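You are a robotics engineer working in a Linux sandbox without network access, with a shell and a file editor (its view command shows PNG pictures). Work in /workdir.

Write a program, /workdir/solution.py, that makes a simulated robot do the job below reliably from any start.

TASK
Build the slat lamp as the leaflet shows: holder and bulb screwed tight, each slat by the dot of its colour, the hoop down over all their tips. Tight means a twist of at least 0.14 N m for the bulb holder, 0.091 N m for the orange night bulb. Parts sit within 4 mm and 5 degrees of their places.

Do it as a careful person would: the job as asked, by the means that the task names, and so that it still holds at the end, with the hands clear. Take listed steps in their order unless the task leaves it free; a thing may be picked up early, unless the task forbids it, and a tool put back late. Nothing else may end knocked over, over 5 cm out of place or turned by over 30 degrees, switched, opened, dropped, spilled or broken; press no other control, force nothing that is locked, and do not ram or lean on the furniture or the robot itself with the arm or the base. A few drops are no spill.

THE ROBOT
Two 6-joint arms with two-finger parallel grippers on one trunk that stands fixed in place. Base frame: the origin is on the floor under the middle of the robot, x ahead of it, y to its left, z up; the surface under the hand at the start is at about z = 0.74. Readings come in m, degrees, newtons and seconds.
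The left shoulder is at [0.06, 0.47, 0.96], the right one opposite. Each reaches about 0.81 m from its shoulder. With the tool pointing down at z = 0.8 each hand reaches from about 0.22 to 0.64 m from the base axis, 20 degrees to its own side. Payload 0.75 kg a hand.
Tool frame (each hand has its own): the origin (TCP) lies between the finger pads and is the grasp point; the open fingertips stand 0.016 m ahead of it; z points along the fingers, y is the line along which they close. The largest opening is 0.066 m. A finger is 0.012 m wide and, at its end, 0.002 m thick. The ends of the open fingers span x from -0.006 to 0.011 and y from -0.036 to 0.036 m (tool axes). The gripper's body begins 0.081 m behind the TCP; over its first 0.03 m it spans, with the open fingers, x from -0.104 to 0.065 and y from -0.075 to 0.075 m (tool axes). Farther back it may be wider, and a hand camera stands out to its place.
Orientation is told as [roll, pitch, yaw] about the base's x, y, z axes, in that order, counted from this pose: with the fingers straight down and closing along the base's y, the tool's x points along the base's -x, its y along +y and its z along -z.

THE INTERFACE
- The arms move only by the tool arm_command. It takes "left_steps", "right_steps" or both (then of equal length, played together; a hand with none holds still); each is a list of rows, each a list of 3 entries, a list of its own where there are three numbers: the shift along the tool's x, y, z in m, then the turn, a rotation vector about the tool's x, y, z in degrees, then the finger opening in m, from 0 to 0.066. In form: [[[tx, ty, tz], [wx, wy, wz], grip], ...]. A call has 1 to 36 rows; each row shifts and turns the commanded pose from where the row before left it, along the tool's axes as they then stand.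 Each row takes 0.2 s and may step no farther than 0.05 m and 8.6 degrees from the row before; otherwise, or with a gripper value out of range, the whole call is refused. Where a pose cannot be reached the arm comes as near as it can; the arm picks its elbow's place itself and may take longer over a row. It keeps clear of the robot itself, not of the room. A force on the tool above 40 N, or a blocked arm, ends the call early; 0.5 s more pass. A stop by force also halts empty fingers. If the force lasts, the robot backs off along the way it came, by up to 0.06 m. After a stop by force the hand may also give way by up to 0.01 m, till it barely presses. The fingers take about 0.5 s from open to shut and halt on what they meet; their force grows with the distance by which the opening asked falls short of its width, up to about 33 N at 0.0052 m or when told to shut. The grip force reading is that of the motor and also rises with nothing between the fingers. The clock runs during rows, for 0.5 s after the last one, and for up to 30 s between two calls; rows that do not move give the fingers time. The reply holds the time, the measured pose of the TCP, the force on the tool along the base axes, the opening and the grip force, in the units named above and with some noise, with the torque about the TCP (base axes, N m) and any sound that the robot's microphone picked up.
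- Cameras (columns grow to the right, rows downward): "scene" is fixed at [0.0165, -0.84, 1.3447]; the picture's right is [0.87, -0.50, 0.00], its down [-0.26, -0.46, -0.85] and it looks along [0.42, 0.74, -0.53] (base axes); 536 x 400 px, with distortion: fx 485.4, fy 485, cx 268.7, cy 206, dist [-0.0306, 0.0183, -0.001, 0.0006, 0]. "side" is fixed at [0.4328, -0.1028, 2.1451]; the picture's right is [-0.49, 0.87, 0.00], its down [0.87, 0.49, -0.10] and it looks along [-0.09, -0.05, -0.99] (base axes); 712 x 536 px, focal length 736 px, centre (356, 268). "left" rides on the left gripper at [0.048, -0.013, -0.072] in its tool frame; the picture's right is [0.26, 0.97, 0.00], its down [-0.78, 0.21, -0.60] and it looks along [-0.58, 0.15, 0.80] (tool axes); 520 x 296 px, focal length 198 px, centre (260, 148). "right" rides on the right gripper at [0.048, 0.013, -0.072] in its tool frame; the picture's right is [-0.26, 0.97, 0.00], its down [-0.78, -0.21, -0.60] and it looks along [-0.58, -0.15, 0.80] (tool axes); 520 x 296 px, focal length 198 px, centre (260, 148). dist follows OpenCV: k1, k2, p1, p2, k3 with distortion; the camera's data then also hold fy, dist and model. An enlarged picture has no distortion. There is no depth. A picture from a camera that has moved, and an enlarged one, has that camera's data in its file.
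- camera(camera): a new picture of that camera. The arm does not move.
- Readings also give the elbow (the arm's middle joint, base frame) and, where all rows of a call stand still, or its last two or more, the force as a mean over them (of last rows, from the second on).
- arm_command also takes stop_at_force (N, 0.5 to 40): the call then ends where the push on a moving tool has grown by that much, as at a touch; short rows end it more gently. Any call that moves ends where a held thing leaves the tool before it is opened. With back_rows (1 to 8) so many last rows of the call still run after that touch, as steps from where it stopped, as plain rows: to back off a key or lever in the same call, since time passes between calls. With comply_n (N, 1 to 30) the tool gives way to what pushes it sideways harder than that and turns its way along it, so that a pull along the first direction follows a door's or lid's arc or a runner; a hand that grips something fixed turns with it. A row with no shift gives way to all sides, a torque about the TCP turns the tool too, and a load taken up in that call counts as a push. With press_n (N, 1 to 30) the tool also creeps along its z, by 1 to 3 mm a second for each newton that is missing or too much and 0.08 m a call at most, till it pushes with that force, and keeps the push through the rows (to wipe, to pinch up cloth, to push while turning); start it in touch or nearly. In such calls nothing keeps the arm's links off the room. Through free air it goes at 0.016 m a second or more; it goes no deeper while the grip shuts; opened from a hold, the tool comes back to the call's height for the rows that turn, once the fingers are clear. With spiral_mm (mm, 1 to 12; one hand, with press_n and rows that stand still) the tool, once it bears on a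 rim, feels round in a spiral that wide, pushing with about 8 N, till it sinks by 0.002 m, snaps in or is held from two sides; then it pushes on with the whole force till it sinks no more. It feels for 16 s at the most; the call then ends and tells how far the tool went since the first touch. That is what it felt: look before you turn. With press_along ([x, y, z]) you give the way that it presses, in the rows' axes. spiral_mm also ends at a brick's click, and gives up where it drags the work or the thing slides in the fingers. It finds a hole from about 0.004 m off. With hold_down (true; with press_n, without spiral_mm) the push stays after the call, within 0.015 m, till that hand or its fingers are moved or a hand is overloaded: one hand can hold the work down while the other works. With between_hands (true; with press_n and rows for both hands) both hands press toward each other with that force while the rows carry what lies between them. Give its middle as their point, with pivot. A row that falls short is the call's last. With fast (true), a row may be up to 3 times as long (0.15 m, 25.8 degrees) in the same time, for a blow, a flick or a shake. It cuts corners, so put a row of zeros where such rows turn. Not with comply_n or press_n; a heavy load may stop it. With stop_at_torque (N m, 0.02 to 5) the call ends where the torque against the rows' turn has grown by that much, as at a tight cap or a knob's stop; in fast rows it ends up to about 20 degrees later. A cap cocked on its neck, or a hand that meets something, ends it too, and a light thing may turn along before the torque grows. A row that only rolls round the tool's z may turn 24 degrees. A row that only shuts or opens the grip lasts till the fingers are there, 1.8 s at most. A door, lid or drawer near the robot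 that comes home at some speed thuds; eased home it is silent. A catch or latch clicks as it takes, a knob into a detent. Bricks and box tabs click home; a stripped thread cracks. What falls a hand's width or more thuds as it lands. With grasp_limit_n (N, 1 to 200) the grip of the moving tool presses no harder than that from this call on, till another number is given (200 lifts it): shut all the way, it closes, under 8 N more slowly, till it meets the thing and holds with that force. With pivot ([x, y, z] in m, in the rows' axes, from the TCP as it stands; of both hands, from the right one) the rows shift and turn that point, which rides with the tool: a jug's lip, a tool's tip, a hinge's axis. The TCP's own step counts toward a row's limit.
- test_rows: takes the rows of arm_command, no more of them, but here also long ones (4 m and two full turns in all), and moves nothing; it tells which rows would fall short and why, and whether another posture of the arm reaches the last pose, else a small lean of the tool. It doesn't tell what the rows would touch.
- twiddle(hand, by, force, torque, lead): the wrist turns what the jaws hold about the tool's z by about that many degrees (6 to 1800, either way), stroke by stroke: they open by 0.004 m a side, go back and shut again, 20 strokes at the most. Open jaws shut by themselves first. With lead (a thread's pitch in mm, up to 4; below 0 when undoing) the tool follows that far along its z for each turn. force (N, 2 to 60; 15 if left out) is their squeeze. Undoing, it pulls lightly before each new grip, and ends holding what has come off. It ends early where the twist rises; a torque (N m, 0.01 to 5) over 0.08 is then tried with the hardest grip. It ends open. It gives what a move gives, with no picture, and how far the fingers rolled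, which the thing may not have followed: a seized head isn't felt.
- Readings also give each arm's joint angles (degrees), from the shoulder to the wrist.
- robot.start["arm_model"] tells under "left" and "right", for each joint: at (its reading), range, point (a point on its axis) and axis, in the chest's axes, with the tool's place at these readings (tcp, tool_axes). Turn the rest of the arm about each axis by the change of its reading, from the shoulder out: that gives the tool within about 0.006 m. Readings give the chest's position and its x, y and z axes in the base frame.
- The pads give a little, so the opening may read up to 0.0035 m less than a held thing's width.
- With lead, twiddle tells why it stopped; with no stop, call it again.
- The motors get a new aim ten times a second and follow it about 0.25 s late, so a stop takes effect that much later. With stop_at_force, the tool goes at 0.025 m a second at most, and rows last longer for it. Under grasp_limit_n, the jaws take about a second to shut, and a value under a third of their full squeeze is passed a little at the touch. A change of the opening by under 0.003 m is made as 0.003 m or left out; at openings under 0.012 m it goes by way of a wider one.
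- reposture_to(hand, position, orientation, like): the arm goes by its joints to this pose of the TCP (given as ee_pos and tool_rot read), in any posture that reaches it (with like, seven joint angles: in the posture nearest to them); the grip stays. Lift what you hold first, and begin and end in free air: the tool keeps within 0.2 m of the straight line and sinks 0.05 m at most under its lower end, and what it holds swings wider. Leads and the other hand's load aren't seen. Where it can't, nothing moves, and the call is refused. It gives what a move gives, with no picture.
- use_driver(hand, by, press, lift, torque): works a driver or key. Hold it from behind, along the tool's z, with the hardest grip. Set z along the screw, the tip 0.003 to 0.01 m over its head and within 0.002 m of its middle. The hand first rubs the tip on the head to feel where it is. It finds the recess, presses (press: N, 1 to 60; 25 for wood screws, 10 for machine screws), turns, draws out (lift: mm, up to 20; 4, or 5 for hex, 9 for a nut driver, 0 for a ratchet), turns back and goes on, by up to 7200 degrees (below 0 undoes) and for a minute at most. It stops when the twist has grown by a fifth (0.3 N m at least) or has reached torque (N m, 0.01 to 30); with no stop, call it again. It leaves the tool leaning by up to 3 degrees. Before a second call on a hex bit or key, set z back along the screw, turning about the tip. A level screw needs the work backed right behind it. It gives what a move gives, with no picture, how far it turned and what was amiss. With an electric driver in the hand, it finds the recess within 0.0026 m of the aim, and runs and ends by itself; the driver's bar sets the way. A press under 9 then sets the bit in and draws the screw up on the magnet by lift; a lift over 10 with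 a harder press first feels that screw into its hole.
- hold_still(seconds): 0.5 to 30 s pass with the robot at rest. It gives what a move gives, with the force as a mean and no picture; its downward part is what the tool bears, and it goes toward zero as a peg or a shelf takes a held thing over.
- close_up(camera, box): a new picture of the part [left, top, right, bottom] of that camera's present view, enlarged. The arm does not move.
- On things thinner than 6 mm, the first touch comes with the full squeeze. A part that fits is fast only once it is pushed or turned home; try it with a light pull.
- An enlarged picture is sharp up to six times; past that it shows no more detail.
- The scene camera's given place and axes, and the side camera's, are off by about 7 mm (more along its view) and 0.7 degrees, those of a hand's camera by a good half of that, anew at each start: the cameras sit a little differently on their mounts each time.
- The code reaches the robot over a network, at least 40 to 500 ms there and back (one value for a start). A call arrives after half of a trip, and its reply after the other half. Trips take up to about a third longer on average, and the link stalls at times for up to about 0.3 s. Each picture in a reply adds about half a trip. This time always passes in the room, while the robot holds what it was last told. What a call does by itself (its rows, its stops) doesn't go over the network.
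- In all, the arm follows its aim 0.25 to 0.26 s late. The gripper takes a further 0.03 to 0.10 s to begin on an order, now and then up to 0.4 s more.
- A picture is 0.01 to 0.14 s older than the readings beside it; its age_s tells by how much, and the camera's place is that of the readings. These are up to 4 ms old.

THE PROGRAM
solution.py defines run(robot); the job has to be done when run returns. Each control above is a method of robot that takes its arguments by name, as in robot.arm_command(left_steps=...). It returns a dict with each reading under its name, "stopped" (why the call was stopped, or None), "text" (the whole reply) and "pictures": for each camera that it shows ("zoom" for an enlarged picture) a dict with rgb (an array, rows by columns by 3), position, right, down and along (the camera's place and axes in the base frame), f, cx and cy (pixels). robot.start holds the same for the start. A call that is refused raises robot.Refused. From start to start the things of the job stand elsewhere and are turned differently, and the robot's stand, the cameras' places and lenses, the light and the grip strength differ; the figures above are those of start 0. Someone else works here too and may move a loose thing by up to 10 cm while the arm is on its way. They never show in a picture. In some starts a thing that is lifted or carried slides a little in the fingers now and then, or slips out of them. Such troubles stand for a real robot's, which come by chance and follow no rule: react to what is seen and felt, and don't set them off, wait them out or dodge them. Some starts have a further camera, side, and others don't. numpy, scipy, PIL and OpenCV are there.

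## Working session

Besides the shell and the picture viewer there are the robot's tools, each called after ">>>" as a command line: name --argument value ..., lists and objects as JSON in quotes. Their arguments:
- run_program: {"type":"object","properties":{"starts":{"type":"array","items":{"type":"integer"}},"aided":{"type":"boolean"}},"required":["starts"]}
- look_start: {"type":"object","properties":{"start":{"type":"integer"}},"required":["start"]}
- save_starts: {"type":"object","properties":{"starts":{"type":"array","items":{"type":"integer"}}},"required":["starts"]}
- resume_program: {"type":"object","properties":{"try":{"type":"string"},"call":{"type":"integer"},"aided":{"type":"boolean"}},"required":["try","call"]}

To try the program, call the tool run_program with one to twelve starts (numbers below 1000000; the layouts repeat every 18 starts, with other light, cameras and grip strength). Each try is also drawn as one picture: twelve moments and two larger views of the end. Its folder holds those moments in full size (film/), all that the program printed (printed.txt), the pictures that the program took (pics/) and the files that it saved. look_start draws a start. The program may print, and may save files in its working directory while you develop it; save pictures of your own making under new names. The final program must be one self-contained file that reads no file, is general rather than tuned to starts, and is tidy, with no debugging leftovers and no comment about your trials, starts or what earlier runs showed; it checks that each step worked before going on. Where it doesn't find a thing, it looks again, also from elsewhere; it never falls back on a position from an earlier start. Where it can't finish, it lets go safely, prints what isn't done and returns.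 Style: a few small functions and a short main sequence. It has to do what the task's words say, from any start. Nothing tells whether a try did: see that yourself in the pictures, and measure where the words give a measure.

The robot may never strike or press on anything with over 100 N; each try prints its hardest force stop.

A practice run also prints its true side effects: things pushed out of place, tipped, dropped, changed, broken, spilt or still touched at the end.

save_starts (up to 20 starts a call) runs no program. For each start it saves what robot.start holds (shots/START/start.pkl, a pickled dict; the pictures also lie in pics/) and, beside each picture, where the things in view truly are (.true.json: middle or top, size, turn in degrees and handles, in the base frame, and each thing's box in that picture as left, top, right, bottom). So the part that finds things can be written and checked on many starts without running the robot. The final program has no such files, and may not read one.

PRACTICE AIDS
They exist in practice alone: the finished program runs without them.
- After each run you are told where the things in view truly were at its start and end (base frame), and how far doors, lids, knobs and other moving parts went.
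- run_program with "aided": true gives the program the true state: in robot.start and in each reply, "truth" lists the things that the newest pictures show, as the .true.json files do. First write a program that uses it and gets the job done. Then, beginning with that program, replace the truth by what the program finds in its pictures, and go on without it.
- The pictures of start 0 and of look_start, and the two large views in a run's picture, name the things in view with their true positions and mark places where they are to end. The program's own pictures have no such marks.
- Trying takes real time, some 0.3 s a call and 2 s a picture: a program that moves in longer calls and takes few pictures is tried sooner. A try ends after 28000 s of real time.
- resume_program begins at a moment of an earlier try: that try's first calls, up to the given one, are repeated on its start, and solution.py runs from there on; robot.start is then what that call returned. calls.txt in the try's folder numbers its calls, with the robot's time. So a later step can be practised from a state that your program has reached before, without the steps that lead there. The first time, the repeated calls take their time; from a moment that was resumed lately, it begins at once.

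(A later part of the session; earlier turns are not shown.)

```bash
cd /workdir; ls -R runs/002_start4; cat runs/002_start4/calls.txt; python3 -c "
from PIL import Image; import glob
for f in sorted(glob.glob('runs/002_start4/pics/*.png')): print(f, Image.open(f).size)"; cat runs/002_start4/pics/001*.json
```

```text
runs/002_start4:
calls.txt
film
film.png
pics
printed.txt
solution.py

runs/002_start4/film:
00_0s.png
01_0s.png
02_0s.png
03_0s.png
04_0s.png
05_0s.png
06_2s.png
07_2s.png
08_2s.png
09_2s.png
10_2s.png
11_2s.png

runs/002_start4/pics:
000_left.json
000_left.png
000_right.json
000_right.png
000_scene.json
000_scene.png
000_side.json
000_side.png
001_zoom.json
001_zoom.png
002_zoom.json
002_zoom.png
003_zoom.json
003_zoom.png
004_zoom.json
004_zoom.png
005_zoom.json
005_zoom.png
006_zoom.json
006_zoom.png
007_zoom.json
007_zoom.png
008_zoom.json
008_zoom.png
009_zoom.json
009_zoom.png
010_zoom.json
010_zoom.png
011_zoom.json
011_zoom.png
1 0.1 s close_up
2 0.2 s close_up
3 0.3 s close_up
4 0.5 s close_up
5 0.6 s close_up
6 0.7 s close_up
7 0.9 s close_up
8 1.2 s close_up
9 1.4 s close_up
10 1.5 s close_up
11 1.6 s close_up
runs/002_start4/pics/000_left.png (520, 296)
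runs/002_start4/pics/000_right.png (520, 296)
runs/002_start4/pics/000_scene.png (536, 400)
runs/002_start4/pics/000_side.png (712, 536)
runs/002_start4/pics/001_zoom.png (536, 396)
runs/002_start4/pics/002_zoom.png (536, 396)
runs/002_start4/pics/003_zoom.png (536, 396)
runs/002_start4/pics/004_zoom.png (536, 396)
runs/002_start4/pics/005_zoom.png (536, 396)
runs/002_start4/pics/006_zoom.png (536, 396)
runs/002_start4/pics/007_zoom.png (536, 396)
runs/002_start4/pics/008_zoom.png (536, 396)
runs/002_start4/pics/009_zoom.png (536, 396)
runs/002_start4/pics/010_zoom.png (536, 396)
runs/002_start4/pics/011_zoom.png (520, 296)
{"position": [0.1452, 0.6213, 1.3271], "right": [-0.9123, -0.4094, 0.0], "down": [-0.243, 0.5414, -0.8049], "along": [0.3295, -0.7343, -0.5934], "f": 1075.5, "cx": 529.0, "cy": 430.5, "age_s": 0.031}
```

```bash
cd /workdir; cat > mont.py <<'E'
import sys
from PIL import Image, ImageDraw
def mont(files,out,cols=3,scale=1):
    ims=[Image.open(f).convert('RGB') for f in files]
    ims=[i.resize((int(i.width*scale),int(i.height*scale)),Image.LANCZOS) for i in ims]
    w=max(i.width for i in ims);h=max(i.height for i in ims)
    rows=(len(ims)+cols-1)//cols
    m=Image.new('RGB',(w*cols,h*rows))
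    for k,i in enumerate(ims):
        ImageDraw.Draw(i).text((3,3),files[k].split('/')[-1][:-4],fill=(255,0,255))
        m.paste(i,((k%cols)*w,(k//cols)*h))
    m.save(out)
if __name__=='__main__':
    mont(sys.argv[4:],sys.argv[1],int(sys.argv[2]),float(sys.argv[3]))
E
P=runs/002_start4/pics; python3 mont.py m.png 3 1 $P/00{1,3,4,5,6,7,8,9}_zoom.png $P/010_zoom.png
```

```text
(no output)
```

View /workdir/m.png

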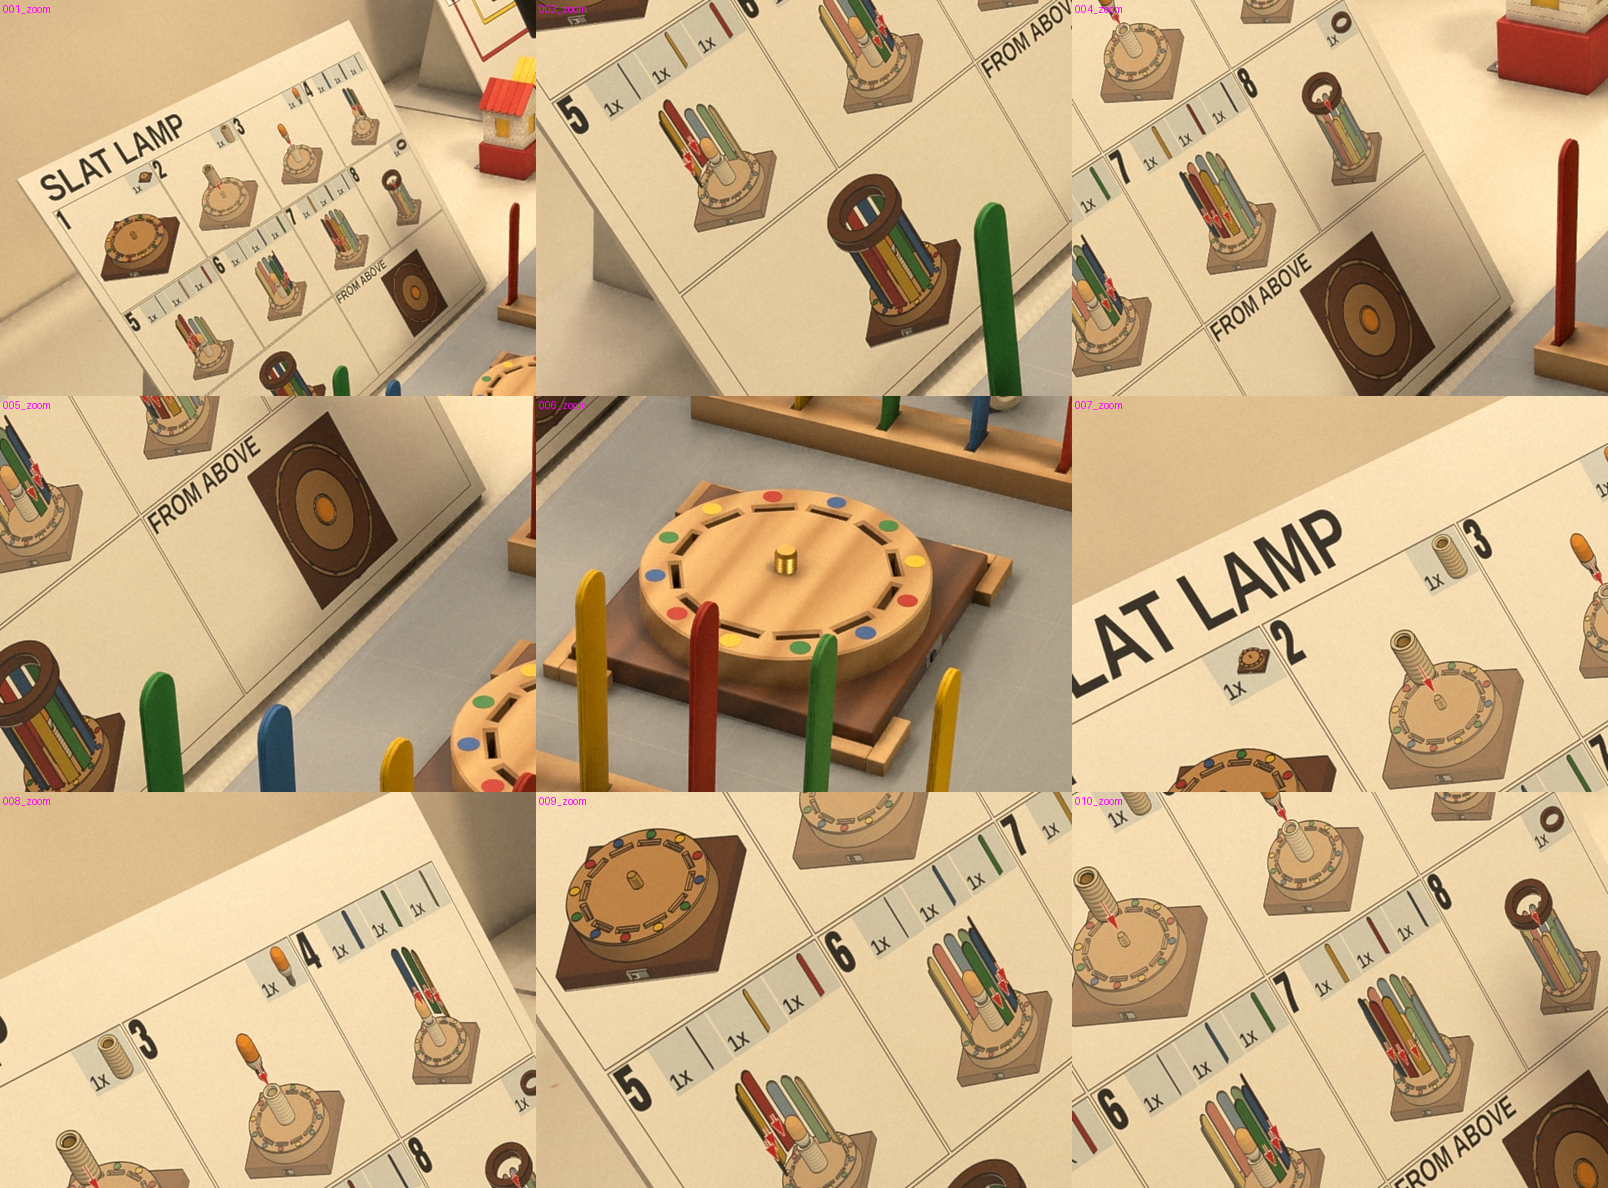

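```bash
mkdir -p /workdir/dev; cd /workdir; cat > solution.py <<'E'
import numpy as np, pickle, time
from scipy.spatial.transform import Rotation as Rot
R0=np.diag([-1.,1,-1])
def rot(rpy): return Rot.from_euler('xyz',rpy,degrees=True).as_matrix()@R0
LOG=[]
def run(robot):
    s=robot.start
    cmd={h:(np.array(s[h+'_ee_pos']),rot(s[h+'_tool_rot'])) for h in('left','right')}
    def go(h,p,R,g,**kw):
        p0,Ra=cmd[h]; p=np.array(p,float)
        w=Rot.from_matrix(Ra.T@R).as_rotvec(degrees=True)
        n=int(max(1,np.ceil(np.linalg.norm(p-p0)/0.03),np.ceil(np.linalg.norm(w)/8)))
        rows=[];Rk=Ra
        for i in range(n):
            rows.append([list(Rk.T@(p-p0)/n),list(w/n),g]); Rk=Rk@Rot.from_rotvec(w/n,degrees=True).as_matrix()
        t=time.time()
        r=robot.arm_command(**{h+'_steps':rows},**kw)
        cmd[h]=(p,R)
        print('go',h,p,'err mm',np.round((np.array(r[h+'_ee_pos'])-p)*1e3,1),'rot',np.round(Rot.from_matrix(rot(r[h+'_tool_rot'])@R.T).as_rotvec(degrees=True),1),'F',r[h+'_wrist_force'],list(r['pictures']),round(time.time()-t,2),r['time_s'],r['stopped'])
        LOG.append(r)
        return r
    def cam(c,box=None):
        t=time.time()
        r=robot.camera(camera=c) if box is None else robot.close_up(camera=c,box=box)
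        print('cam',c,box,round(time.time()-t,2),list(r))
        LOG.append(r); return r
    r=go('right',[0.40,-0.14,0.95],rot([0,0,0]),0.066)
    print(r['text'])
    r=cam('right'); print(r['text'])
    r=cam('right',[170,0,350,102]); print(r['text'])
    for i in range(4): go('right',[0.40,-0.14,0.95],rot([0,0,0]),0.066)
    for i in range(8): go('right',[0.40,-0.14+0.001*(i+1),0.95],rot([0,0,0]),0.066)
    for i in range(8): go('right',[0.40,-0.132-0.001*(i+1),0.95],rot([0,0,0]),0.066)
    go('right',[0.38,-0.14,0.90],rot([0,0,0]),0.0)
    cam('right');cam('right',[170,100,350,202])
    go('right',[0.38,-0.14,0.95],rot([0,0,0]),0.066)
    go('right',[0.29,-0.40,0.95],rot([0,0,0]),0.066)
    go('right',[0.29,-0.40,0.85],rot([0,0,0]),0.066)
    cam('right');cam('right',[200,40,380,142])
    go('right',[0.38,-0.47,0.85],rot([0,0,0]),0.066)
    cam('right');cam('right',[200,50,380,152])
    print(robot.test_rows(right_steps=[[[-0.4,0.2,0],[0,0,0],0.05]]))
    pickle.dump(LOG,open('log.pkl','wb'))
E
```

```text
(no output)
```

>>> run_program --starts '[0]'

```text
start 0: the program ran to its end; ended at 26 s after 35 calls; force stops 0; side effects: none; picture: runs/003_start0/film.png
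truly, at the start (base frame, m): shade slat middle [0.324, -0.295, 0.813], turned -90.0 degrees; shade slat middle [0.278, 0.015, 0.813], turned -90.0 degrees; shade slat middle [0.416, -0.295, 0.813], turned -90.0 degrees; shade slat middle [0.462, 0.015, 0.813], turned -90.0 degrees; shade slat middle [0.37, 0.015, 0.813], turned -90.0 degrees; shade slat middle [0.462, -0.295, 0.813], turned -90.0 degrees; shade slat middle [0.508, 0.015, 0.813], turned -90.0 degrees; shade slat middle [0.278, -0.295, 0.813], turned -90.0 degrees; shade slat middle [0.508, -0.295, 0.813], turned -90.0 degrees; shade slat middle [0.416, 0.015, 0.813], turned -90.0 degrees; shade slat middle [0.324, 0.015, 0.813], turned -90.0 degrees; shade slat middle [0.37, -0.295, 0.813], turned -90.0 degrees; grooved hoop middle [0.355, 0.157, 0.758], turned -81.0 degrees; bulb holder middle [0.311, -0.384, 0.766], turned 48.0 degrees; orange night bulb middle [0.421, -0.479, 0.763], turned 46.0 degrees; slotted lamp base middle [0.405, -0.14, 0.771], turned -90.0 degrees
truly, at the end (base frame, m): shade slat middle [0.324, -0.295, 0.813], turned -90.0 degrees; shade slat middle [0.278, 0.015, 0.813], turned -90.0 degrees; shade slat middle [0.416, -0.295, 0.813], turned -90.0 degrees; shade slat middle [0.462, 0.015, 0.813], turned -90.0 degrees; shade slat middle [0.37, 0.015, 0.813], turned -90.0 degrees; shade slat middle [0.462, -0.295, 0.813], turned -90.0 degrees; shade slat middle [0.508, 0.015, 0.813], turned -90.0 degrees; shade slat middle [0.278, -0.295, 0.813], turned -90.0 degrees; shade slat middle [0.508, -0.295, 0.813], turned -90.0 degrees; shade slat middle [0.416, 0.015, 0.813], turned -90.0 degrees; shade slat middle [0.324, 0.015, 0.813], turned -90.0 degrees; shade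 slat middle [0.37, -0.295, 0.813], turned -90.0 degrees; grooved hoop middle [0.355, 0.157, 0.758], turned -81.0 degrees; bulb holder middle [0.311, -0.384, 0.766], turned 48.0 degrees; orange night bulb middle [0.421, -0.479, 0.763], turned 46.0 degrees; slotted lamp base middle [0.405, -0.14, 0.771], turned -90.0 degrees
rot [ 0.3 -0.3  0.1] F [-7.2, -7.9, -1.9] [] 0.28 10.6 None
go right [ 0.4   -0.132  0.95 ] err mm [ 0.3 -1.9  2.1] rot [ 0.2 -0.3  0.1] F [-8.1, -8.7, -2.1] [] 0.47 11.4 None
go right [ 0.4   -0.133  0.95 ] err mm [ 0.3 -0.6  2.1] rot [ 0.2 -0.3  0.1] F [-1.5, -2.5, 1.2] [] 0.27 12.2 None
go right [ 0.4   -0.134  0.95 ] err mm [0.2 0.4 2. ] rot [ 0.2 -0.2  0.1] F [0.8, 1.9, 2.6] [] 0.29 13.0 None
go right [ 0.4   -0.135  0.95 ] err mm [0.2 1.3 1.8] rot [ 0.2 -0.2  0.1] F [-0.3, 0.6, 1.0] [] 0.28 13.7 None
go right [ 0.4   -0.136  0.95 ] err mm [0.  2.4 1.4] rot [ 0.1 -0.2  0.1] F [2.8, 3.9, 2.4] [] 0.27 14.5 None
go right [ 0.4   -0.137  0.95 ] err mm [0.2 3.  1.3] rot [ 0.1 -0.2  0. ] F [0.9, 2.7, 0.6] [] 0.27 15.3 None
go right [ 0.4   -0.138  0.95 ] err mm [-0.2  2.7  0.1] rot [-0.1  0.   0. ] F [3.6, 4.3, 2.3] [] 0.27 16.1 None
go right [ 0.4   -0.139  0.95 ] err mm [-0.4  2.8 -0.7] rot [-0.2  0.1  0. ] F [4.0, 4.8, 3.5] [] 0.49 16.9 None
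go right [ 0.4  -0.14  0.95] err mm [-0.8  2.8 -2.5] rot [-0.3  0.3  0. ] F [4.5, 5.1, 2.2] [] 0.28 17.7 None
go right [ 0.38 -0.14  0.9 ] err mm [ 3.2 -0.4  0. ] rot [-0.4  0.3  0. ] F [5.4, 3.3, 1.9] [] 0.36 18.7 None
cam right None 0.31 ['stopped', 'text', 'taken', 'pictures']
cam right [170, 100, 350, 202] 0.23 ['stopped', 'text', '2.89 times; it has an f, cx and cy of its own', 'pictures']
go right [ 0.38 -0.14  0.95] err mm [ -0.2  -2.5 -14.8] rot [-1.2  1.1  0. ] F [0.3, -0.2, -4.9] [] 0.38 19.9 None
go right [ 0.29 -0.4   0.95] err mm [ 3.5  1.4 -0.8] rot [0.4 0.4 0.1] F [7.6, 2.6, 0.4] [] 0.86 22.5 None
go right [ 0.29 -0.4   0.85] err mm [2.7 0.5 5.8] rot [ 0.8 -0.7 -0.1] F [0.8, -0.2, 4.3] [] 0.68 23.9 None
cam right None 0.29 ['stopped', 'text', 'taken', 'pictures']
cam right [200, 40, 380, 142] 0.24 ['stopped', 'text', '2.89 times; it has an f, cx and cy of its own', 'pictures']
go right [ 0.38 -0.47  0.85] err mm [-2.4  3.8 -0.8] rot [ 0.8 -0.3  0.1] F [-6.8, 1.5, -0.3] [] 0.53 25.5 None
cam right None 0.25 ['stopped', 'text', 'taken', 'pictures']
cam right [200, 50, 380, 152] 0.23 ['stopped', 'text', '2.89 times; it has an f, cx and cy of its own', 'pictures']
{'stopped': None, 'text': 'right hand would fall short: row 1 (row 1: the arm is stretched; short by 0.154 m and 0.0 degrees; no clear posture reaches the last pose from here)', 'right hand would fall short': 'row 1 (row 1: the arm is stretched; short by 0.154 m and 0.0 degrees; no clear posture reaches the last pose from here)', 'pictures': {}}
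```

```bash
cd /workdir; D=$(ls -d runs/* | tail -1); cat $D/printed.txt; ls $D $D/pics | grep -v json | tr '\n' ' '
```

```text
go right [ 0.4  -0.14  0.95] err mm [-1.4 -0.3  2.7] rot [-0.2  0.2  0. ] F [-7.3, -7.3, -0.6] [] 0.58 1.7 None
time_s: 1.7
left_ee_pos: [0.2824, 0.0664, 1.0643]
left_tool_rot: [0.8, 0.6, -0.1]
left_wrist_force: [-4.8, 9.0, -5.9]
left_wrist_torque: [-0.19, -0.05, -0.02]
left_width: 0.066
left_gripper_force: 0.0
left_joint angles: [61.1, 22.1, 0.0, 58.6, 0.2, 100.3, 61.0]
left_elbow: [0.141, 0.323, 1.215]
right_ee_pos: [0.3986, -0.1403, 0.9527]
right_tool_rot: [-0.2, 0.2, 0.0]
right_wrist_force: [-7.3, -7.3, -0.6]
right_wrist_torque: [-0.18, 0.25, -0.04]
right_width: 0.066
right_gripper_force: 0.0
right_joint angles: [44.2, 24.5, 0.0, 76.2, 0.0, 79.6, 44.1]
right_elbow: [0.1879, -0.345, 1.208]
right joints allow a turn about the tool's z of: [130.0, -220.0]
chest position: [-0.0001, 0.0, 0.9601]
chest axes: [[1.0, 0.0, 0.0], [0.0, 1.0, 0.0], [0.0, 0.0, 1.0]]
cam right None 0.4 ['stopped', 'text', 'taken', 'pictures']
taken
cam right [170, 0, 350, 102] 0.27 ['stopped', 'text', '2.89 times; it has an f, cx and cy of its own', 'pictures']
2.89 times; it has an f, cx and cy of its own
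go right [ 0.4  -0.14  0.95] err mm [-0.7  0.4  2.7] rot [ 0.1 -0.1  0. ] F [-3.6, -4.1, -0.7] [] 0.27 2.7 None
go right [ 0.4  -0.14  0.95] err mm [-0.6  0.4  2.6] rot [ 0.1 -0.1  0. ] F [-4.4, -3.4, 1.4] [] 0.26 3.5 None
go right [ 0.4  -0.14  0.95] err mm [-0.5  0.5  2.6] rot [ 0.1 -0.1  0. ] F [-3.3, -4.4, 0.8] [] 0.27 4.3 None
go right [ 0.4  -0.14  0.95] err mm [-0.4  0.5  2.5] rot [ 0.1 -0.1  0. ] F [-3.4, -3.0, 1.4] [] 0.26 5.1 None
go right [ 0.4   -0.139  0.95 ] err mm [-0.3 -0.5  2.5] rot [ 0.1 -0.1  0. ] F [-3.3, -3.8, 0.3] [] 0.45 5.8 None
go right [ 0.4   -0.138  0.95 ] err mm [-0.2 -1.5  2.5] rot [ 0.1 -0.1  0. ] F [-5.7, -4.0, -0.5] [] 0.28 6.6 None
go right [ 0.4   -0.137  0.95 ] err mm [-0.3 -1.8  2.4] rot [ 0.1 -0.1  0.1] F [-6.3, -7.1, -1.5] [] 0.27 7.4 None
go right [ 0.4   -0.136  0.95 ] err mm [ 0.1 -2.3  2.9] rot [ 0.2 -0.2  0.1] F [-7.8, -8.9, -2.8] [] 0.27 8.2 None
go right [ 0.4   -0.135  0.95 ] err mm [ 0.1 -1.9  2.7] rot [ 0.2 -0.2  0.1] F [-7.5, -8.6, -2.4] [] 0.31 9.0 None
go right [ 0.4   -0.134  0.95 ] err mm [ 0.2 -1.8  3.4] rot [ 0.2 -0.3  0.1] F [-7.9, -8.9, -3.1] [] 0.31 9.8 None
go right [ 0.4   -0.133  0.95 ] err mm [ 0.5 -1.5  2.9] rot [ 0.3 -0.3  0.1] F [-7.2, -7.9, -1.9] [] 0.28 10.6 None
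go right [ 0.4   -0.132  0.95 ] err mm [ 0.3 -1.9  2.1] rot [ 0.2 -0.3  0.1] F [-8.1, -8.7, -2.1] [] 0.47 11.4 None
go right [ 0.4   -0.133  0.95 ] err mm [ 0.3 -0.6  2.1] rot [ 0.2 -0.3  0.1] F [-1.5, -2.5, 1.2] [] 0.27 12.2 None
go right [ 0.4   -0.134  0.95 ] err mm [0.2 0.4 2. ] rot [ 0.2 -0.2  0.1] F [0.8, 1.9, 2.6] [] 0.29 13.0 None
go right [ 0.4   -0.135  0.95 ] err mm [0.2 1.3 1.8] rot [ 0.2 -0.2  0.1] F [-0.3, 0.6, 1.0] [] 0.28 13.7 None
go right [ 0.4   -0.136  0.95 ] err mm [0.  2.4 1.4] rot [ 0.1 -0.2  0.1] F [2.8, 3.9, 2.4] [] 0.27 14.5 None
go right [ 0.4   -0.137  0.95 ] err mm [0.2 3.  1.3] rot [ 0.1 -0.2  0. ] F [0.9, 2.7, 0.6] [] 0.27 15.3 None
go right [ 0.4   -0.138  0.95 ] err mm [-0.2  2.7  0.1] rot [-0.1  0.   0. ] F [3.6, 4.3, 2.3] [] 0.27 16.1 None
go right [ 0.4   -0.139  0.95 ] err mm [-0.4  2.8 -0.7] rot [-0.2  0.1  0. ] F [4.0, 4.8, 3.5] [] 0.49 16.9 None
go right [ 0.4  -0.14  0.95] err mm [-0.8  2.8 -2.5] rot [-0.3  0.3  0. ] F [4.5, 5.1, 2.2] [] 0.28 17.7 None
go right [ 0.38 -0.14  0.9 ] err mm [ 3.2 -0.4  0. ] rot [-0.4  0.3  0. ] F [5.4, 3.3, 1.9] [] 0.36 18.7 None
cam right None 0.31 ['stopped', 'text', 'taken', 'pictures']
cam right [170, 100, 350, 202] 0.23 ['stopped', 'text', '2.89 times; it has an f, cx and cy of its own', 'pictures']
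go right [ 0.38 -0.14  0.95] err mm [ -0.2  -2.5 -14.8] rot [-1.2  1.1  0. ] F [0.3, -0.2, -4.9] [] 0.38 19.9 None
go right [ 0.29 -0.4   0.95] err mm [ 3.5  1.4 -0.8] rot [0.4 0.4 0.1] F [7.6, 2.6, 0.4] [] 0.86 22.5 None
go right [ 0.29 -0.4   0.85] err mm [2.7 0.5 5.8] rot [ 0.8 -0.7 -0.1] F [0.8, -0.2, 4.3] [] 0.68 23.9 None
cam right None 0.29 ['stopped', 'text', 'taken', 'pictures']
cam right [200, 40, 380, 142] 0.24 ['stopped', 'text', '2.89 times; it has an f, cx and cy of its own', 'pictures']
go right [ 0.38 -0.47  0.85] err mm [-2.4  3.8 -0.8] rot [ 0.8 -0.3  0.1] F [-6.8, 1.5, -0.3] [] 0.53 25.5 None
cam right None 0.25 ['stopped', 'text', 'taken', 'pictures']
cam right [200, 50, 380, 152] 0.23 ['stopped', 'text', '2.89 times; it has an f, cx and cy of its own', 'pictures']
{'stopped': None, 'text': 'right hand would fall short: row 1 (row 1: the arm is stretched; short by 0.154 m and 0.0 degrees; no clear posture reaches the last pose from here)', 'right hand would fall short': 'row 1 (row 1: the arm is stretched; short by 0.154 m and 0.0 degrees; no clear posture reaches the last pose from here)', 'pictures': {}}
runs/003_start0: calls.txt film film.png log.pkl pics printed.txt solution.py  runs/003_start0/pics: 000_left.png 000_right.png 000_scene.png 000_side.png 002_right.png 003_zoom.png 028_right.png 029_zoom.png 034_right.png 035_zoom.png 037_right.png 038_zoom.png 
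```

```bash
cd /workdir; P=runs/003_start0/pics; python3 mont.py m.png 2 1.5 $P/002_right.png $P/003_zoom.png $P/028_right.png $P/029_zoom.png $P/034_right.png $P/035_zoom.png $P/037_right.png $P/038_zoom.png; cat $P/002_right.json $P/003_zoom.json
```

```text
{"position": [0.3506, -0.1271, 1.025], "right": [0.2544, 0.9671, -0.0022], "down": [0.7769, -0.2031, 0.5958], "along": [0.5758, -0.1532, -0.8031], "f": 198.0, "cx": 260.0, "cy": 148.0, "age_s": 0.027}{"position": [0.3508, -0.1269, 1.025], "right": [0.2544, 0.9671, 0.0], "down": [0.7759, -0.2041, 0.5969], "along": [0.5772, -0.1518, -0.8023], "f": 571.9, "cx": 260.0, "cy": 427.6, "age_s": 0.037}
```

View /workdir/m.png

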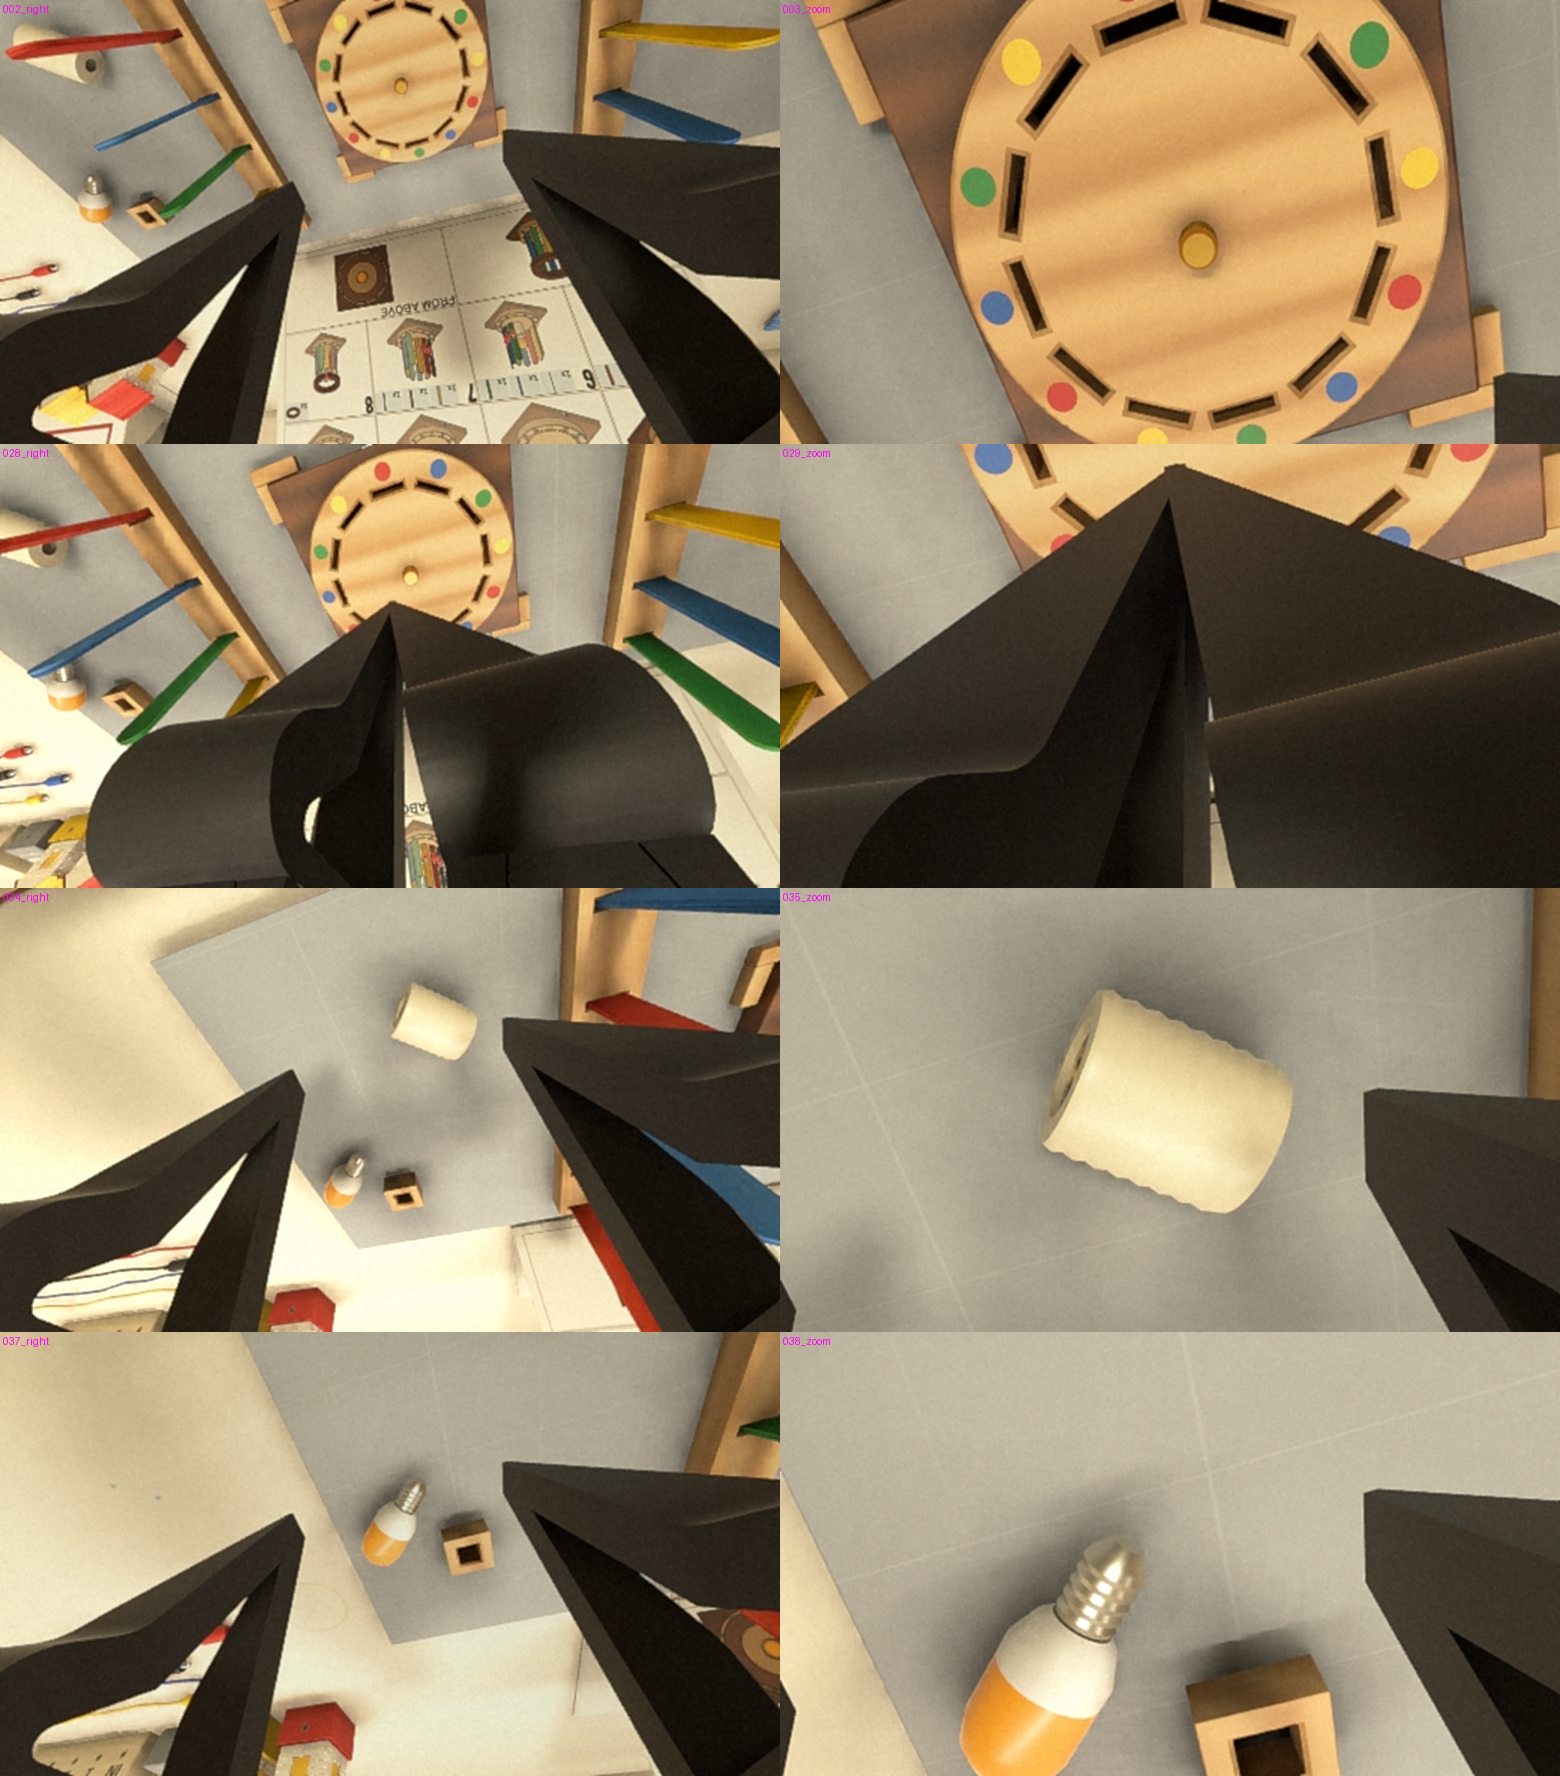

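```bash
cd /workdir; cat > dev/base0.py <<'E'
import numpy as np, pickle, time, cv2
from scipy.spatial.transform import Rotation as Rot
R0=np.diag([-1.,1,-1])
def rot(rpy): return Rot.from_euler('xyz',rpy,degrees=True).as_matrix()@R0
LOG=[]
class Rb:
    def __init__(s,robot):
        s.r=robot; st=robot.start; s.last=st
        s.cmd={h:(np.array(st[h+'_ee_pos']),rot(st[h+'_tool_rot'])) for h in('left','right')}
    def go(s,h,p,R,g,wait=2,**kw):
        p0,Ra=s.cmd[h]; p=np.array(p,float)
        w=Rot.from_matrix(Ra.T@R).as_rotvec(degrees=True)
        n=int(max(1,np.ceil(np.linalg.norm(p-p0)/0.025),np.ceil(np.linalg.norm(w)/8)))
        rows=[];Rk=Ra
        for i in range(n):
            rows.append([list(Rk.T@(p-p0)/n),list(w/n),g]); Rk=Rk@Rot.from_rotvec(w/n,degrees=True).as_matrix()
        rows+=[[[0,0,0],[0,0,0],g]]*wait
        r=s.r.arm_command(**{h+'_steps':rows},**kw)
        s.cmd[h]=(p,R); s.last=r
        e=np.array(r[h+'_ee_pos'])-p
        if np.linalg.norm(e)>0.012 or r['stopped']: print('go',h,p,e,r['stopped'])
        return r
    def cam(s,c,box=None):
        r=s.r.camera(camera=c) if box is None else s.r.close_up(camera=c,box=[int(b) for b in box])
        return list(r['pictures'].values())[0]
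def proj(pic,P):
    d=np.asarray(P)-pic['position']; z=d@pic['along']
    return np.stack([pic['cx']+pic['f']*(d@pic['right'])/z,pic['cy']+pic['f']*(d@pic['down'])/z],-1)
def box(u,w,W=520,H=296):
    h=w*H/W; x=np.clip(u[0]-w/2,0,W-w); y=np.clip(u[1]-h/2,0,H-h)
    return [x,y,x+w,y+h]
E
cat dev/base0.py > solution.py; cat >> solution.py <<'E'
def run(robot):
    b=Rb(robot)
    base=np.array([t['centre'] for t in robot.start['truth'] if 'base' in t['name']][0]); base[2]=0.791
    rng=np.random.default_rng(0)
    CAM={'right':np.array([0.048,0.013,-0.072]),'left':np.array([0.048,-0.013,-0.072])}
    SH={'right':np.array([0.06,-0.47,0.96]),'left':np.array([0.06,0.47,0.96])}
    park={'right':[0.3,-0.5,1.05],'left':[0.3,0.4,1.05]}
    for h,o,N in(('right','left',60),('left','right',25)):
        p,R=b.cmd[o]; b.go(o,[p[0],p[1],1.05],rot([0,0,0]),0.066); b.go(o,park[o],rot([0,0,0]),0.066)
        k=0
        sg=1 if h=='right' else -1
        while k<N:
            yaw=sg*rng.uniform(-60,130); R=Rot.from_euler('z',yaw,degrees=True).as_matrix()@rot([rng.uniform(-20,20),rng.uniform(-30,30),0])
            z=rng.uniform(0.92,1.02)
            d=R@np.array([-np.tan(np.radians(rng.uniform(19,27))),rng.uniform(-.4,.4),1])
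            cz=z+(R@CAM[h])[2]
            c=base-d*(base[2]-cz)/d[2]
            p=c-R@CAM[h]
            if np.linalg.norm(p-0.2*R[:,2]-SH[h])>0.59 or p[0]>base[0]+0.03: continue
            r=b.go(h,p,R,0.066)
            full=b.cam(h)
            u=proj(full,base); dist=(base-full['position'])@full['along']
            zoom=b.cam(h,box(u,min(500,198*0.19/dist*520/296)))
            LOG.append(dict(h=h,r=r,full=full,zoom=zoom,cmd=(p,R)))
            k+=1
    pickle.dump(dict(log=LOG,start=robot.start,base=base),open('log.pkl','wb'))
E
```

```text
(no output)
```

>>> run_program --starts '[0,7,13]' --aided true

```text
start 0: the program ran to its end; ended at 284 s after 259 calls; force stops 0; side effects: none; picture: runs/004_start0/film.png
truly, at the start (base frame, m): shade slat middle [0.324, -0.295, 0.813], turned -90.0 degrees; shade slat middle [0.278, 0.015, 0.813], turned -90.0 degrees; shade slat middle [0.416, -0.295, 0.813], turned -90.0 degrees; shade slat middle [0.462, 0.015, 0.813], turned -90.0 degrees; shade slat middle [0.37, 0.015, 0.813], turned -90.0 degrees; shade slat middle [0.462, -0.295, 0.813], turned -90.0 degrees; shade slat middle [0.508, 0.015, 0.813], turned -90.0 degrees; shade slat middle [0.278, -0.295, 0.813], turned -90.0 degrees; shade slat middle [0.508, -0.295, 0.813], turned -90.0 degrees; shade slat middle [0.416, 0.015, 0.813], turned -90.0 degrees; shade slat middle [0.324, 0.015, 0.813], turned -90.0 degrees; shade slat middle [0.37, -0.295, 0.813], turned -90.0 degrees; grooved hoop middle [0.355, 0.157, 0.758], turned -81.0 degrees; bulb holder middle [0.311, -0.384, 0.766], turned 48.0 degrees; orange night bulb middle [0.421, -0.479, 0.763], turned 46.0 degrees; slotted lamp base middle [0.405, -0.14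, 0.771], turned -90.0 degrees
truly, at the end (base frame, m): shade slat middle [0.324, -0.295, 0.813], turned -90.0 degrees; shade slat middle [0.278, 0.015, 0.813], turned -90.0 degrees; shade slat middle [0.416, -0.295, 0.813], turned -90.0 degrees; shade slat middle [0.462, 0.015, 0.813], turned -90.0 degrees; shade slat middle [0.37, 0.015, 0.813], turned -90.0 degrees; shade slat middle [0.462, -0.295, 0.813], turned -90.0 degrees; shade slat middle [0.508, 0.015, 0.813], turned -90.0 degrees; shade slat middle [0.278, -0.295, 0.813], turned -90.0 degrees; shade slat middle [0.508, -0.295, 0.813], turned -90.0 degrees; shade slat middle [0.416, 0.015, 0.813], turned -90.0 degrees; shade slat middle [0.324, 0.015, 0.813], turned -90.0 degrees; shade slat middle [0.37, -0.295, 0.813], turned -90.0 degrees; grooved hoop middle [0.355, 0.157, 0.758], turned -81.0 degrees; bulb holder middle [0.311, -0.384, 0.766], turned 48.0 degrees; orange night bulb middle [0.421, -0.479, 0.763], turned 46.0 degrees; slotted lamp base middle [0.405, -0.14, 0.771], turned -90.0 degrees
go right [ 0.35173758 -0.12211078  0.92660825] [ 0.00086242 -0.00018922 -0.01400825] None
go right [ 0.35896604 -0.06507449  0.93126137] [-6.60433201e-05 -1.22550514e-03 -1.47613666e-02] None
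go right [ 0.36310831 -0.09766198  0.96844989] [ 0.00149169 -0.00043802 -0.01204989] None
go right [ 0.39743007 -0.18047436  0.99165132] [ 0.00226993  0.00137436 -0.01265132] None
go left [0.42989312 0.10641423 0.96478968] [-2.99311848e-03 -1.42285444e-05 -1.17896799e-02] None
go left [0.38048193 0.048871   0.97686287] [-0.00108193 -0.002271   -0.01626287] None
go left [ 0.23052712 -0.0466211   0.96483226] [ 0.00257288  0.0005211  -0.01353226] None

start 7: the program ran to its end; ended at 296 s after 259 calls; force stops 0; side effects: none; picture: runs/004_start7/film.png
truly, at the start (base frame, m): shade slat middle [0.324, -0.195, 0.813], turned -90.0 degrees; shade slat middle [0.278, 0.115, 0.813], turned -90.0 degrees; shade slat middle [0.416, -0.195, 0.813], turned -90.0 degrees; shade slat middle [0.462, 0.115, 0.813], turned -90.0 degrees; shade slat middle [0.37, 0.115, 0.813], turned -90.0 degrees; shade slat middle [0.462, -0.195, 0.813], turned -90.0 degrees; shade slat middle [0.508, 0.115, 0.813], turned -90.0 degrees; shade slat middle [0.278, -0.195, 0.813], turned -90.0 degrees; shade slat middle [0.508, -0.195, 0.813], turned -90.0 degrees; shade slat middle [0.416, 0.115, 0.813], turned -90.0 degrees; shade slat middle [0.324, 0.115, 0.813], turned -90.0 degrees; shade slat middle [0.37, -0.195, 0.813], turned -90.0 degrees; grooved hoop middle [0.38, 0.221, 0.758], turned 167.0 degrees; bulb holder middle [0.376, -0.287, 0.766], turned 123.0 degrees; orange night bulb middle [0.439, -0.308, 0.763], turned 139.0 degrees; slotted lamp base middle [0.405, -0.04, 0.771], turned -90.0 degrees
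truly, at the end (base frame, m): shade slat middle [0.324, -0.195, 0.813], turned -90.0 degrees; shade slat middle [0.278, 0.115, 0.813], turned -90.0 degrees; shade slat middle [0.416, -0.195, 0.813], turned -90.0 degrees; shade slat middle [0.462, 0.115, 0.813], turned -90.0 degrees; shade slat middle [0.37, 0.115, 0.813], turned -90.0 degrees; shade slat middle [0.462, -0.195, 0.813], turned -90.0 degrees; shade slat middle [0.508, 0.115, 0.813], turned -90.0 degrees; shade slat middle [0.278, -0.195, 0.813], turned -90.0 degrees; shade slat middle [0.508, -0.195, 0.813], turned -90.0 degrees; shade slat middle [0.416, 0.115, 0.813], turned -90.0 degrees; shade slat middle [0.324, 0.115, 0.813], turned -90.0 degrees; shade slat middle [0.37, -0.195, 0.813], turned -90.0 degrees; grooved hoop middle [0.38, 0.221, 0.758], turned 167.0 degrees; bulb holder middle [0.376, -0.287, 0.766], turned 123.0 degrees; orange night bulb middle [0.439, -0.308, 0.763], turned 139.0 degrees; slotted lamp base middle [0.405, -0.04, 0.771], turned -90.0 degrees
go right [ 0.41042403 -0.06892912  1.00223738] [ 0.00277597  0.00132912 -0.01373738] None
go right [0.36310831 0.00233802 0.96844989] [ 0.00099169 -0.00013802 -0.01484989] None
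go right [ 0.33426908 -0.03957414  0.98569014] [ 0.00163092 -0.00022586 -0.01209014] None
go right [ 0.38732099 -0.04791155  0.93237053] [-0.00232099  0.00151155 -0.01407053] None
go left [0.36610454 0.03474607 1.00437843] [ 0.00089546 -0.00354607 -0.01697843] None
go left [0.31769965 0.05526156 0.9906096 ] [ 7.00350425e-04  3.84400054e-05 -1.22096028e-02] None
go left [0.35810915 0.04163202 0.95774442] [ 0.00159085 -0.00053202 -0.01834442] None
go left [0.36859218 0.00368388 0.95568378] [-0.00079218 -0.00088388 -0.01698378] None
go left [ 0.24680187 -0.01221771  1.00253016] [ 0.00199813 -0.00168229 -0.01503016] None

start 13: the program ran to its end; ended at 321 s after 259 calls; force stops 0; side effects: none; picture: runs/004_start13/film.png
truly, at the start (base frame, m): shade slat middle [0.324, -0.245, 0.813], turned -90.0 degrees; shade slat middle [0.278, 0.065, 0.813], turned -90.0 degrees; shade slat middle [0.416, -0.245, 0.813], turned -90.0 degrees; shade slat middle [0.462, 0.065, 0.813], turned -90.0 degrees; shade slat middle [0.37, 0.065, 0.813], turned -90.0 degrees; shade slat middle [0.462, -0.245, 0.813], turned -90.0 degrees; shade slat middle [0.508, 0.065, 0.813], turned -90.0 degrees; shade slat middle [0.278, -0.245, 0.813], turned -90.0 degrees; shade slat middle [0.508, -0.245, 0.813], turned -90.0 degrees; shade slat middle [0.416, 0.065, 0.813], turned -90.0 degrees; shade slat middle [0.324, 0.065, 0.813], turned -90.0 degrees; shade slat middle [0.37, -0.245, 0.813], turned -90.0 degrees; grooved hoop middle [0.416, 0.165, 0.758], turned -94.0 degrees; bulb holder middle [0.386, -0.34, 0.766], turned 173.0 degrees; orange night bulb middle [0.493, -0.379, 0.763], turned -11.0 degrees; slotted lamp base middle [0.405, -0.09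, 0.771], turned -90.0 degrees
truly, at the end (base frame, m): shade slat middle [0.324, -0.245, 0.813], turned -90.0 degrees; shade slat middle [0.278, 0.065, 0.813], turned -90.0 degrees; shade slat middle [0.416, -0.245, 0.813], turned -90.0 degrees; shade slat middle [0.462, 0.065, 0.813], turned -90.0 degrees; shade slat middle [0.37, 0.065, 0.813], turned -90.0 degrees; shade slat middle [0.462, -0.245, 0.813], turned -90.0 degrees; shade slat middle [0.508, 0.065, 0.813], turned -90.0 degrees; shade slat middle [0.278, -0.245, 0.813], turned -90.0 degrees; shade slat middle [0.508, -0.245, 0.813], turned -90.0 degrees; shade slat middle [0.416, 0.065, 0.813], turned -90.0 degrees; shade slat middle [0.324, 0.065, 0.813], turned -90.0 degrees; shade slat middle [0.37, -0.245, 0.813], turned -90.0 degrees; grooved hoop middle [0.416, 0.165, 0.758], turned -94.0 degrees; bulb holder middle [0.386, -0.34, 0.766], turned 173.0 degrees; orange night bulb middle [0.493, -0.379, 0.763], turned -11.0 degrees; slotted lamp base middle [0.405, -0.09, 0.771], turned -90.0 degrees
go right [ 0.41042403 -0.11892912  1.00223738] [ 0.00277597 -0.00077088 -0.01253738] None
go right [ 0.35173758 -0.07211078  0.92660825] [ 0.00026242 -0.00028922 -0.01520825] None
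go right [ 0.36310831 -0.04766198  0.96844989] [ 0.00059169  0.00016198 -0.01534989] None
go right [ 0.39743007 -0.13047436  0.99165132] [ 0.00146993  0.00057436 -0.01425132] None
go right [ 0.371675   -0.11364634  0.95171793] [ 0.000525    0.00024634 -0.01421793] None
go left [ 0.29112243 -0.00606049  0.96199188] [ 0.00217757  0.00226049 -0.01239188] None
go left [ 0.33508945 -0.05074831  1.00604123] [-0.00038945 -0.00135169 -0.01924123] None
go left [ 0.26059142 -0.04532504  1.00518574] [ 0.00250858 -0.00307496 -0.01718574] None
go left [ 0.36859218 -0.04631612  0.95568378] [ 0.00170782  0.00101612 -0.02048378] None
```

```bash
cd /workdir; ls runs; D=$(ls -d runs/*start0 | tail -1); python3 mont.py m.png 4 0.75 $(ls $D/pics/*zoom.png | sed -n '1~7p')
```

```text
002_start4
003_start0
004_start0
004_start13
004_start7
```

View /workdir/m.png

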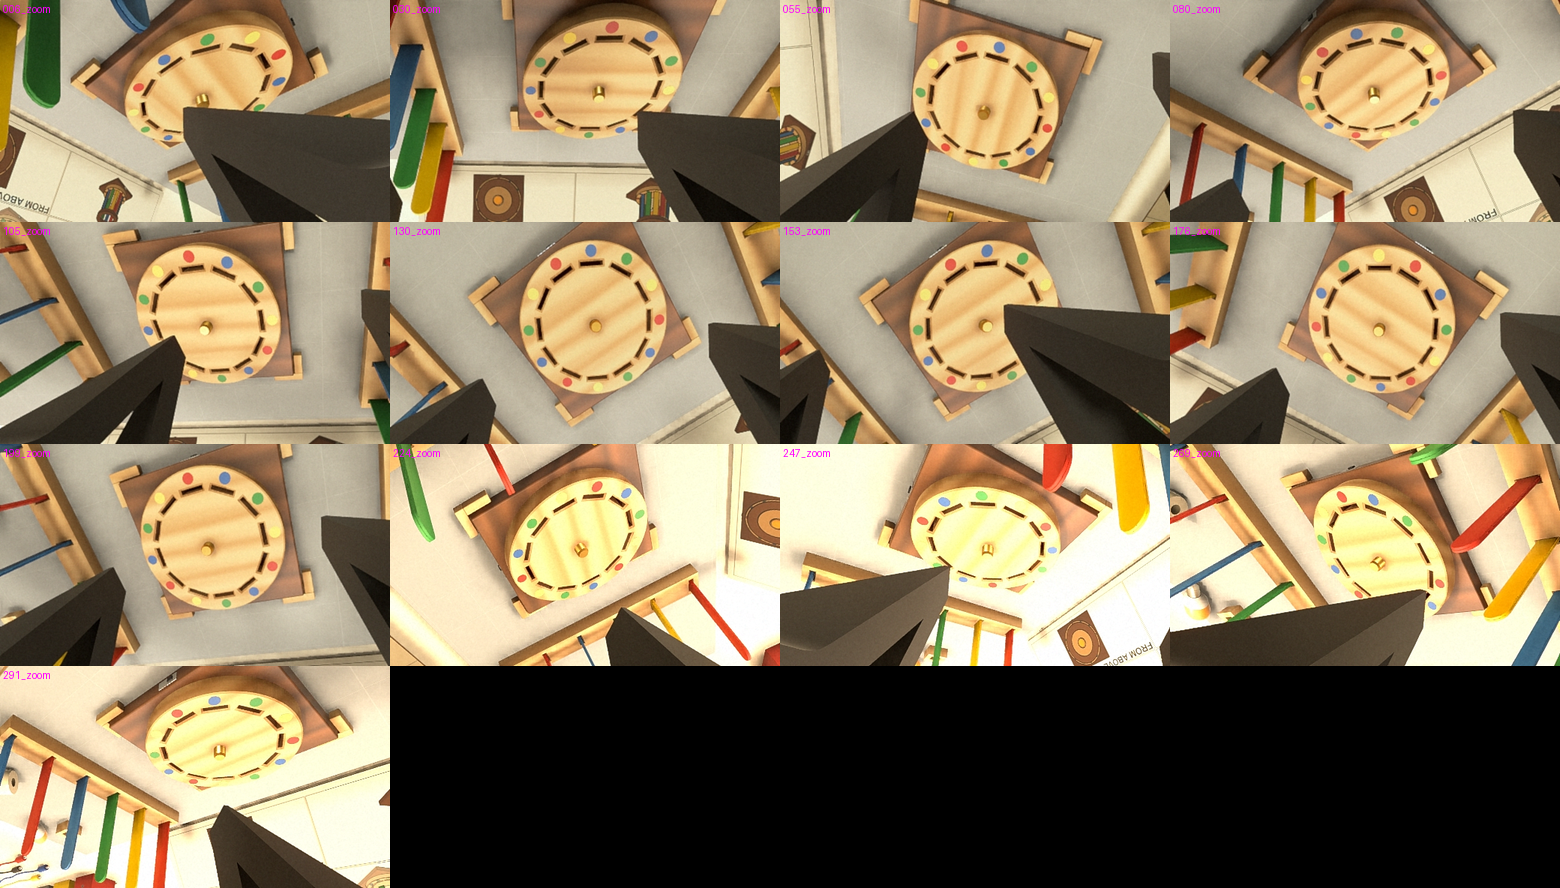

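```bash
cd /workdir; python3 mont.py m.png 6 0.55 $(for i in $(seq 0 17); do echo shots/$i/pics/000_right.png shots/$i/pics/000_left.png; done)
```

```text
(no output)
```

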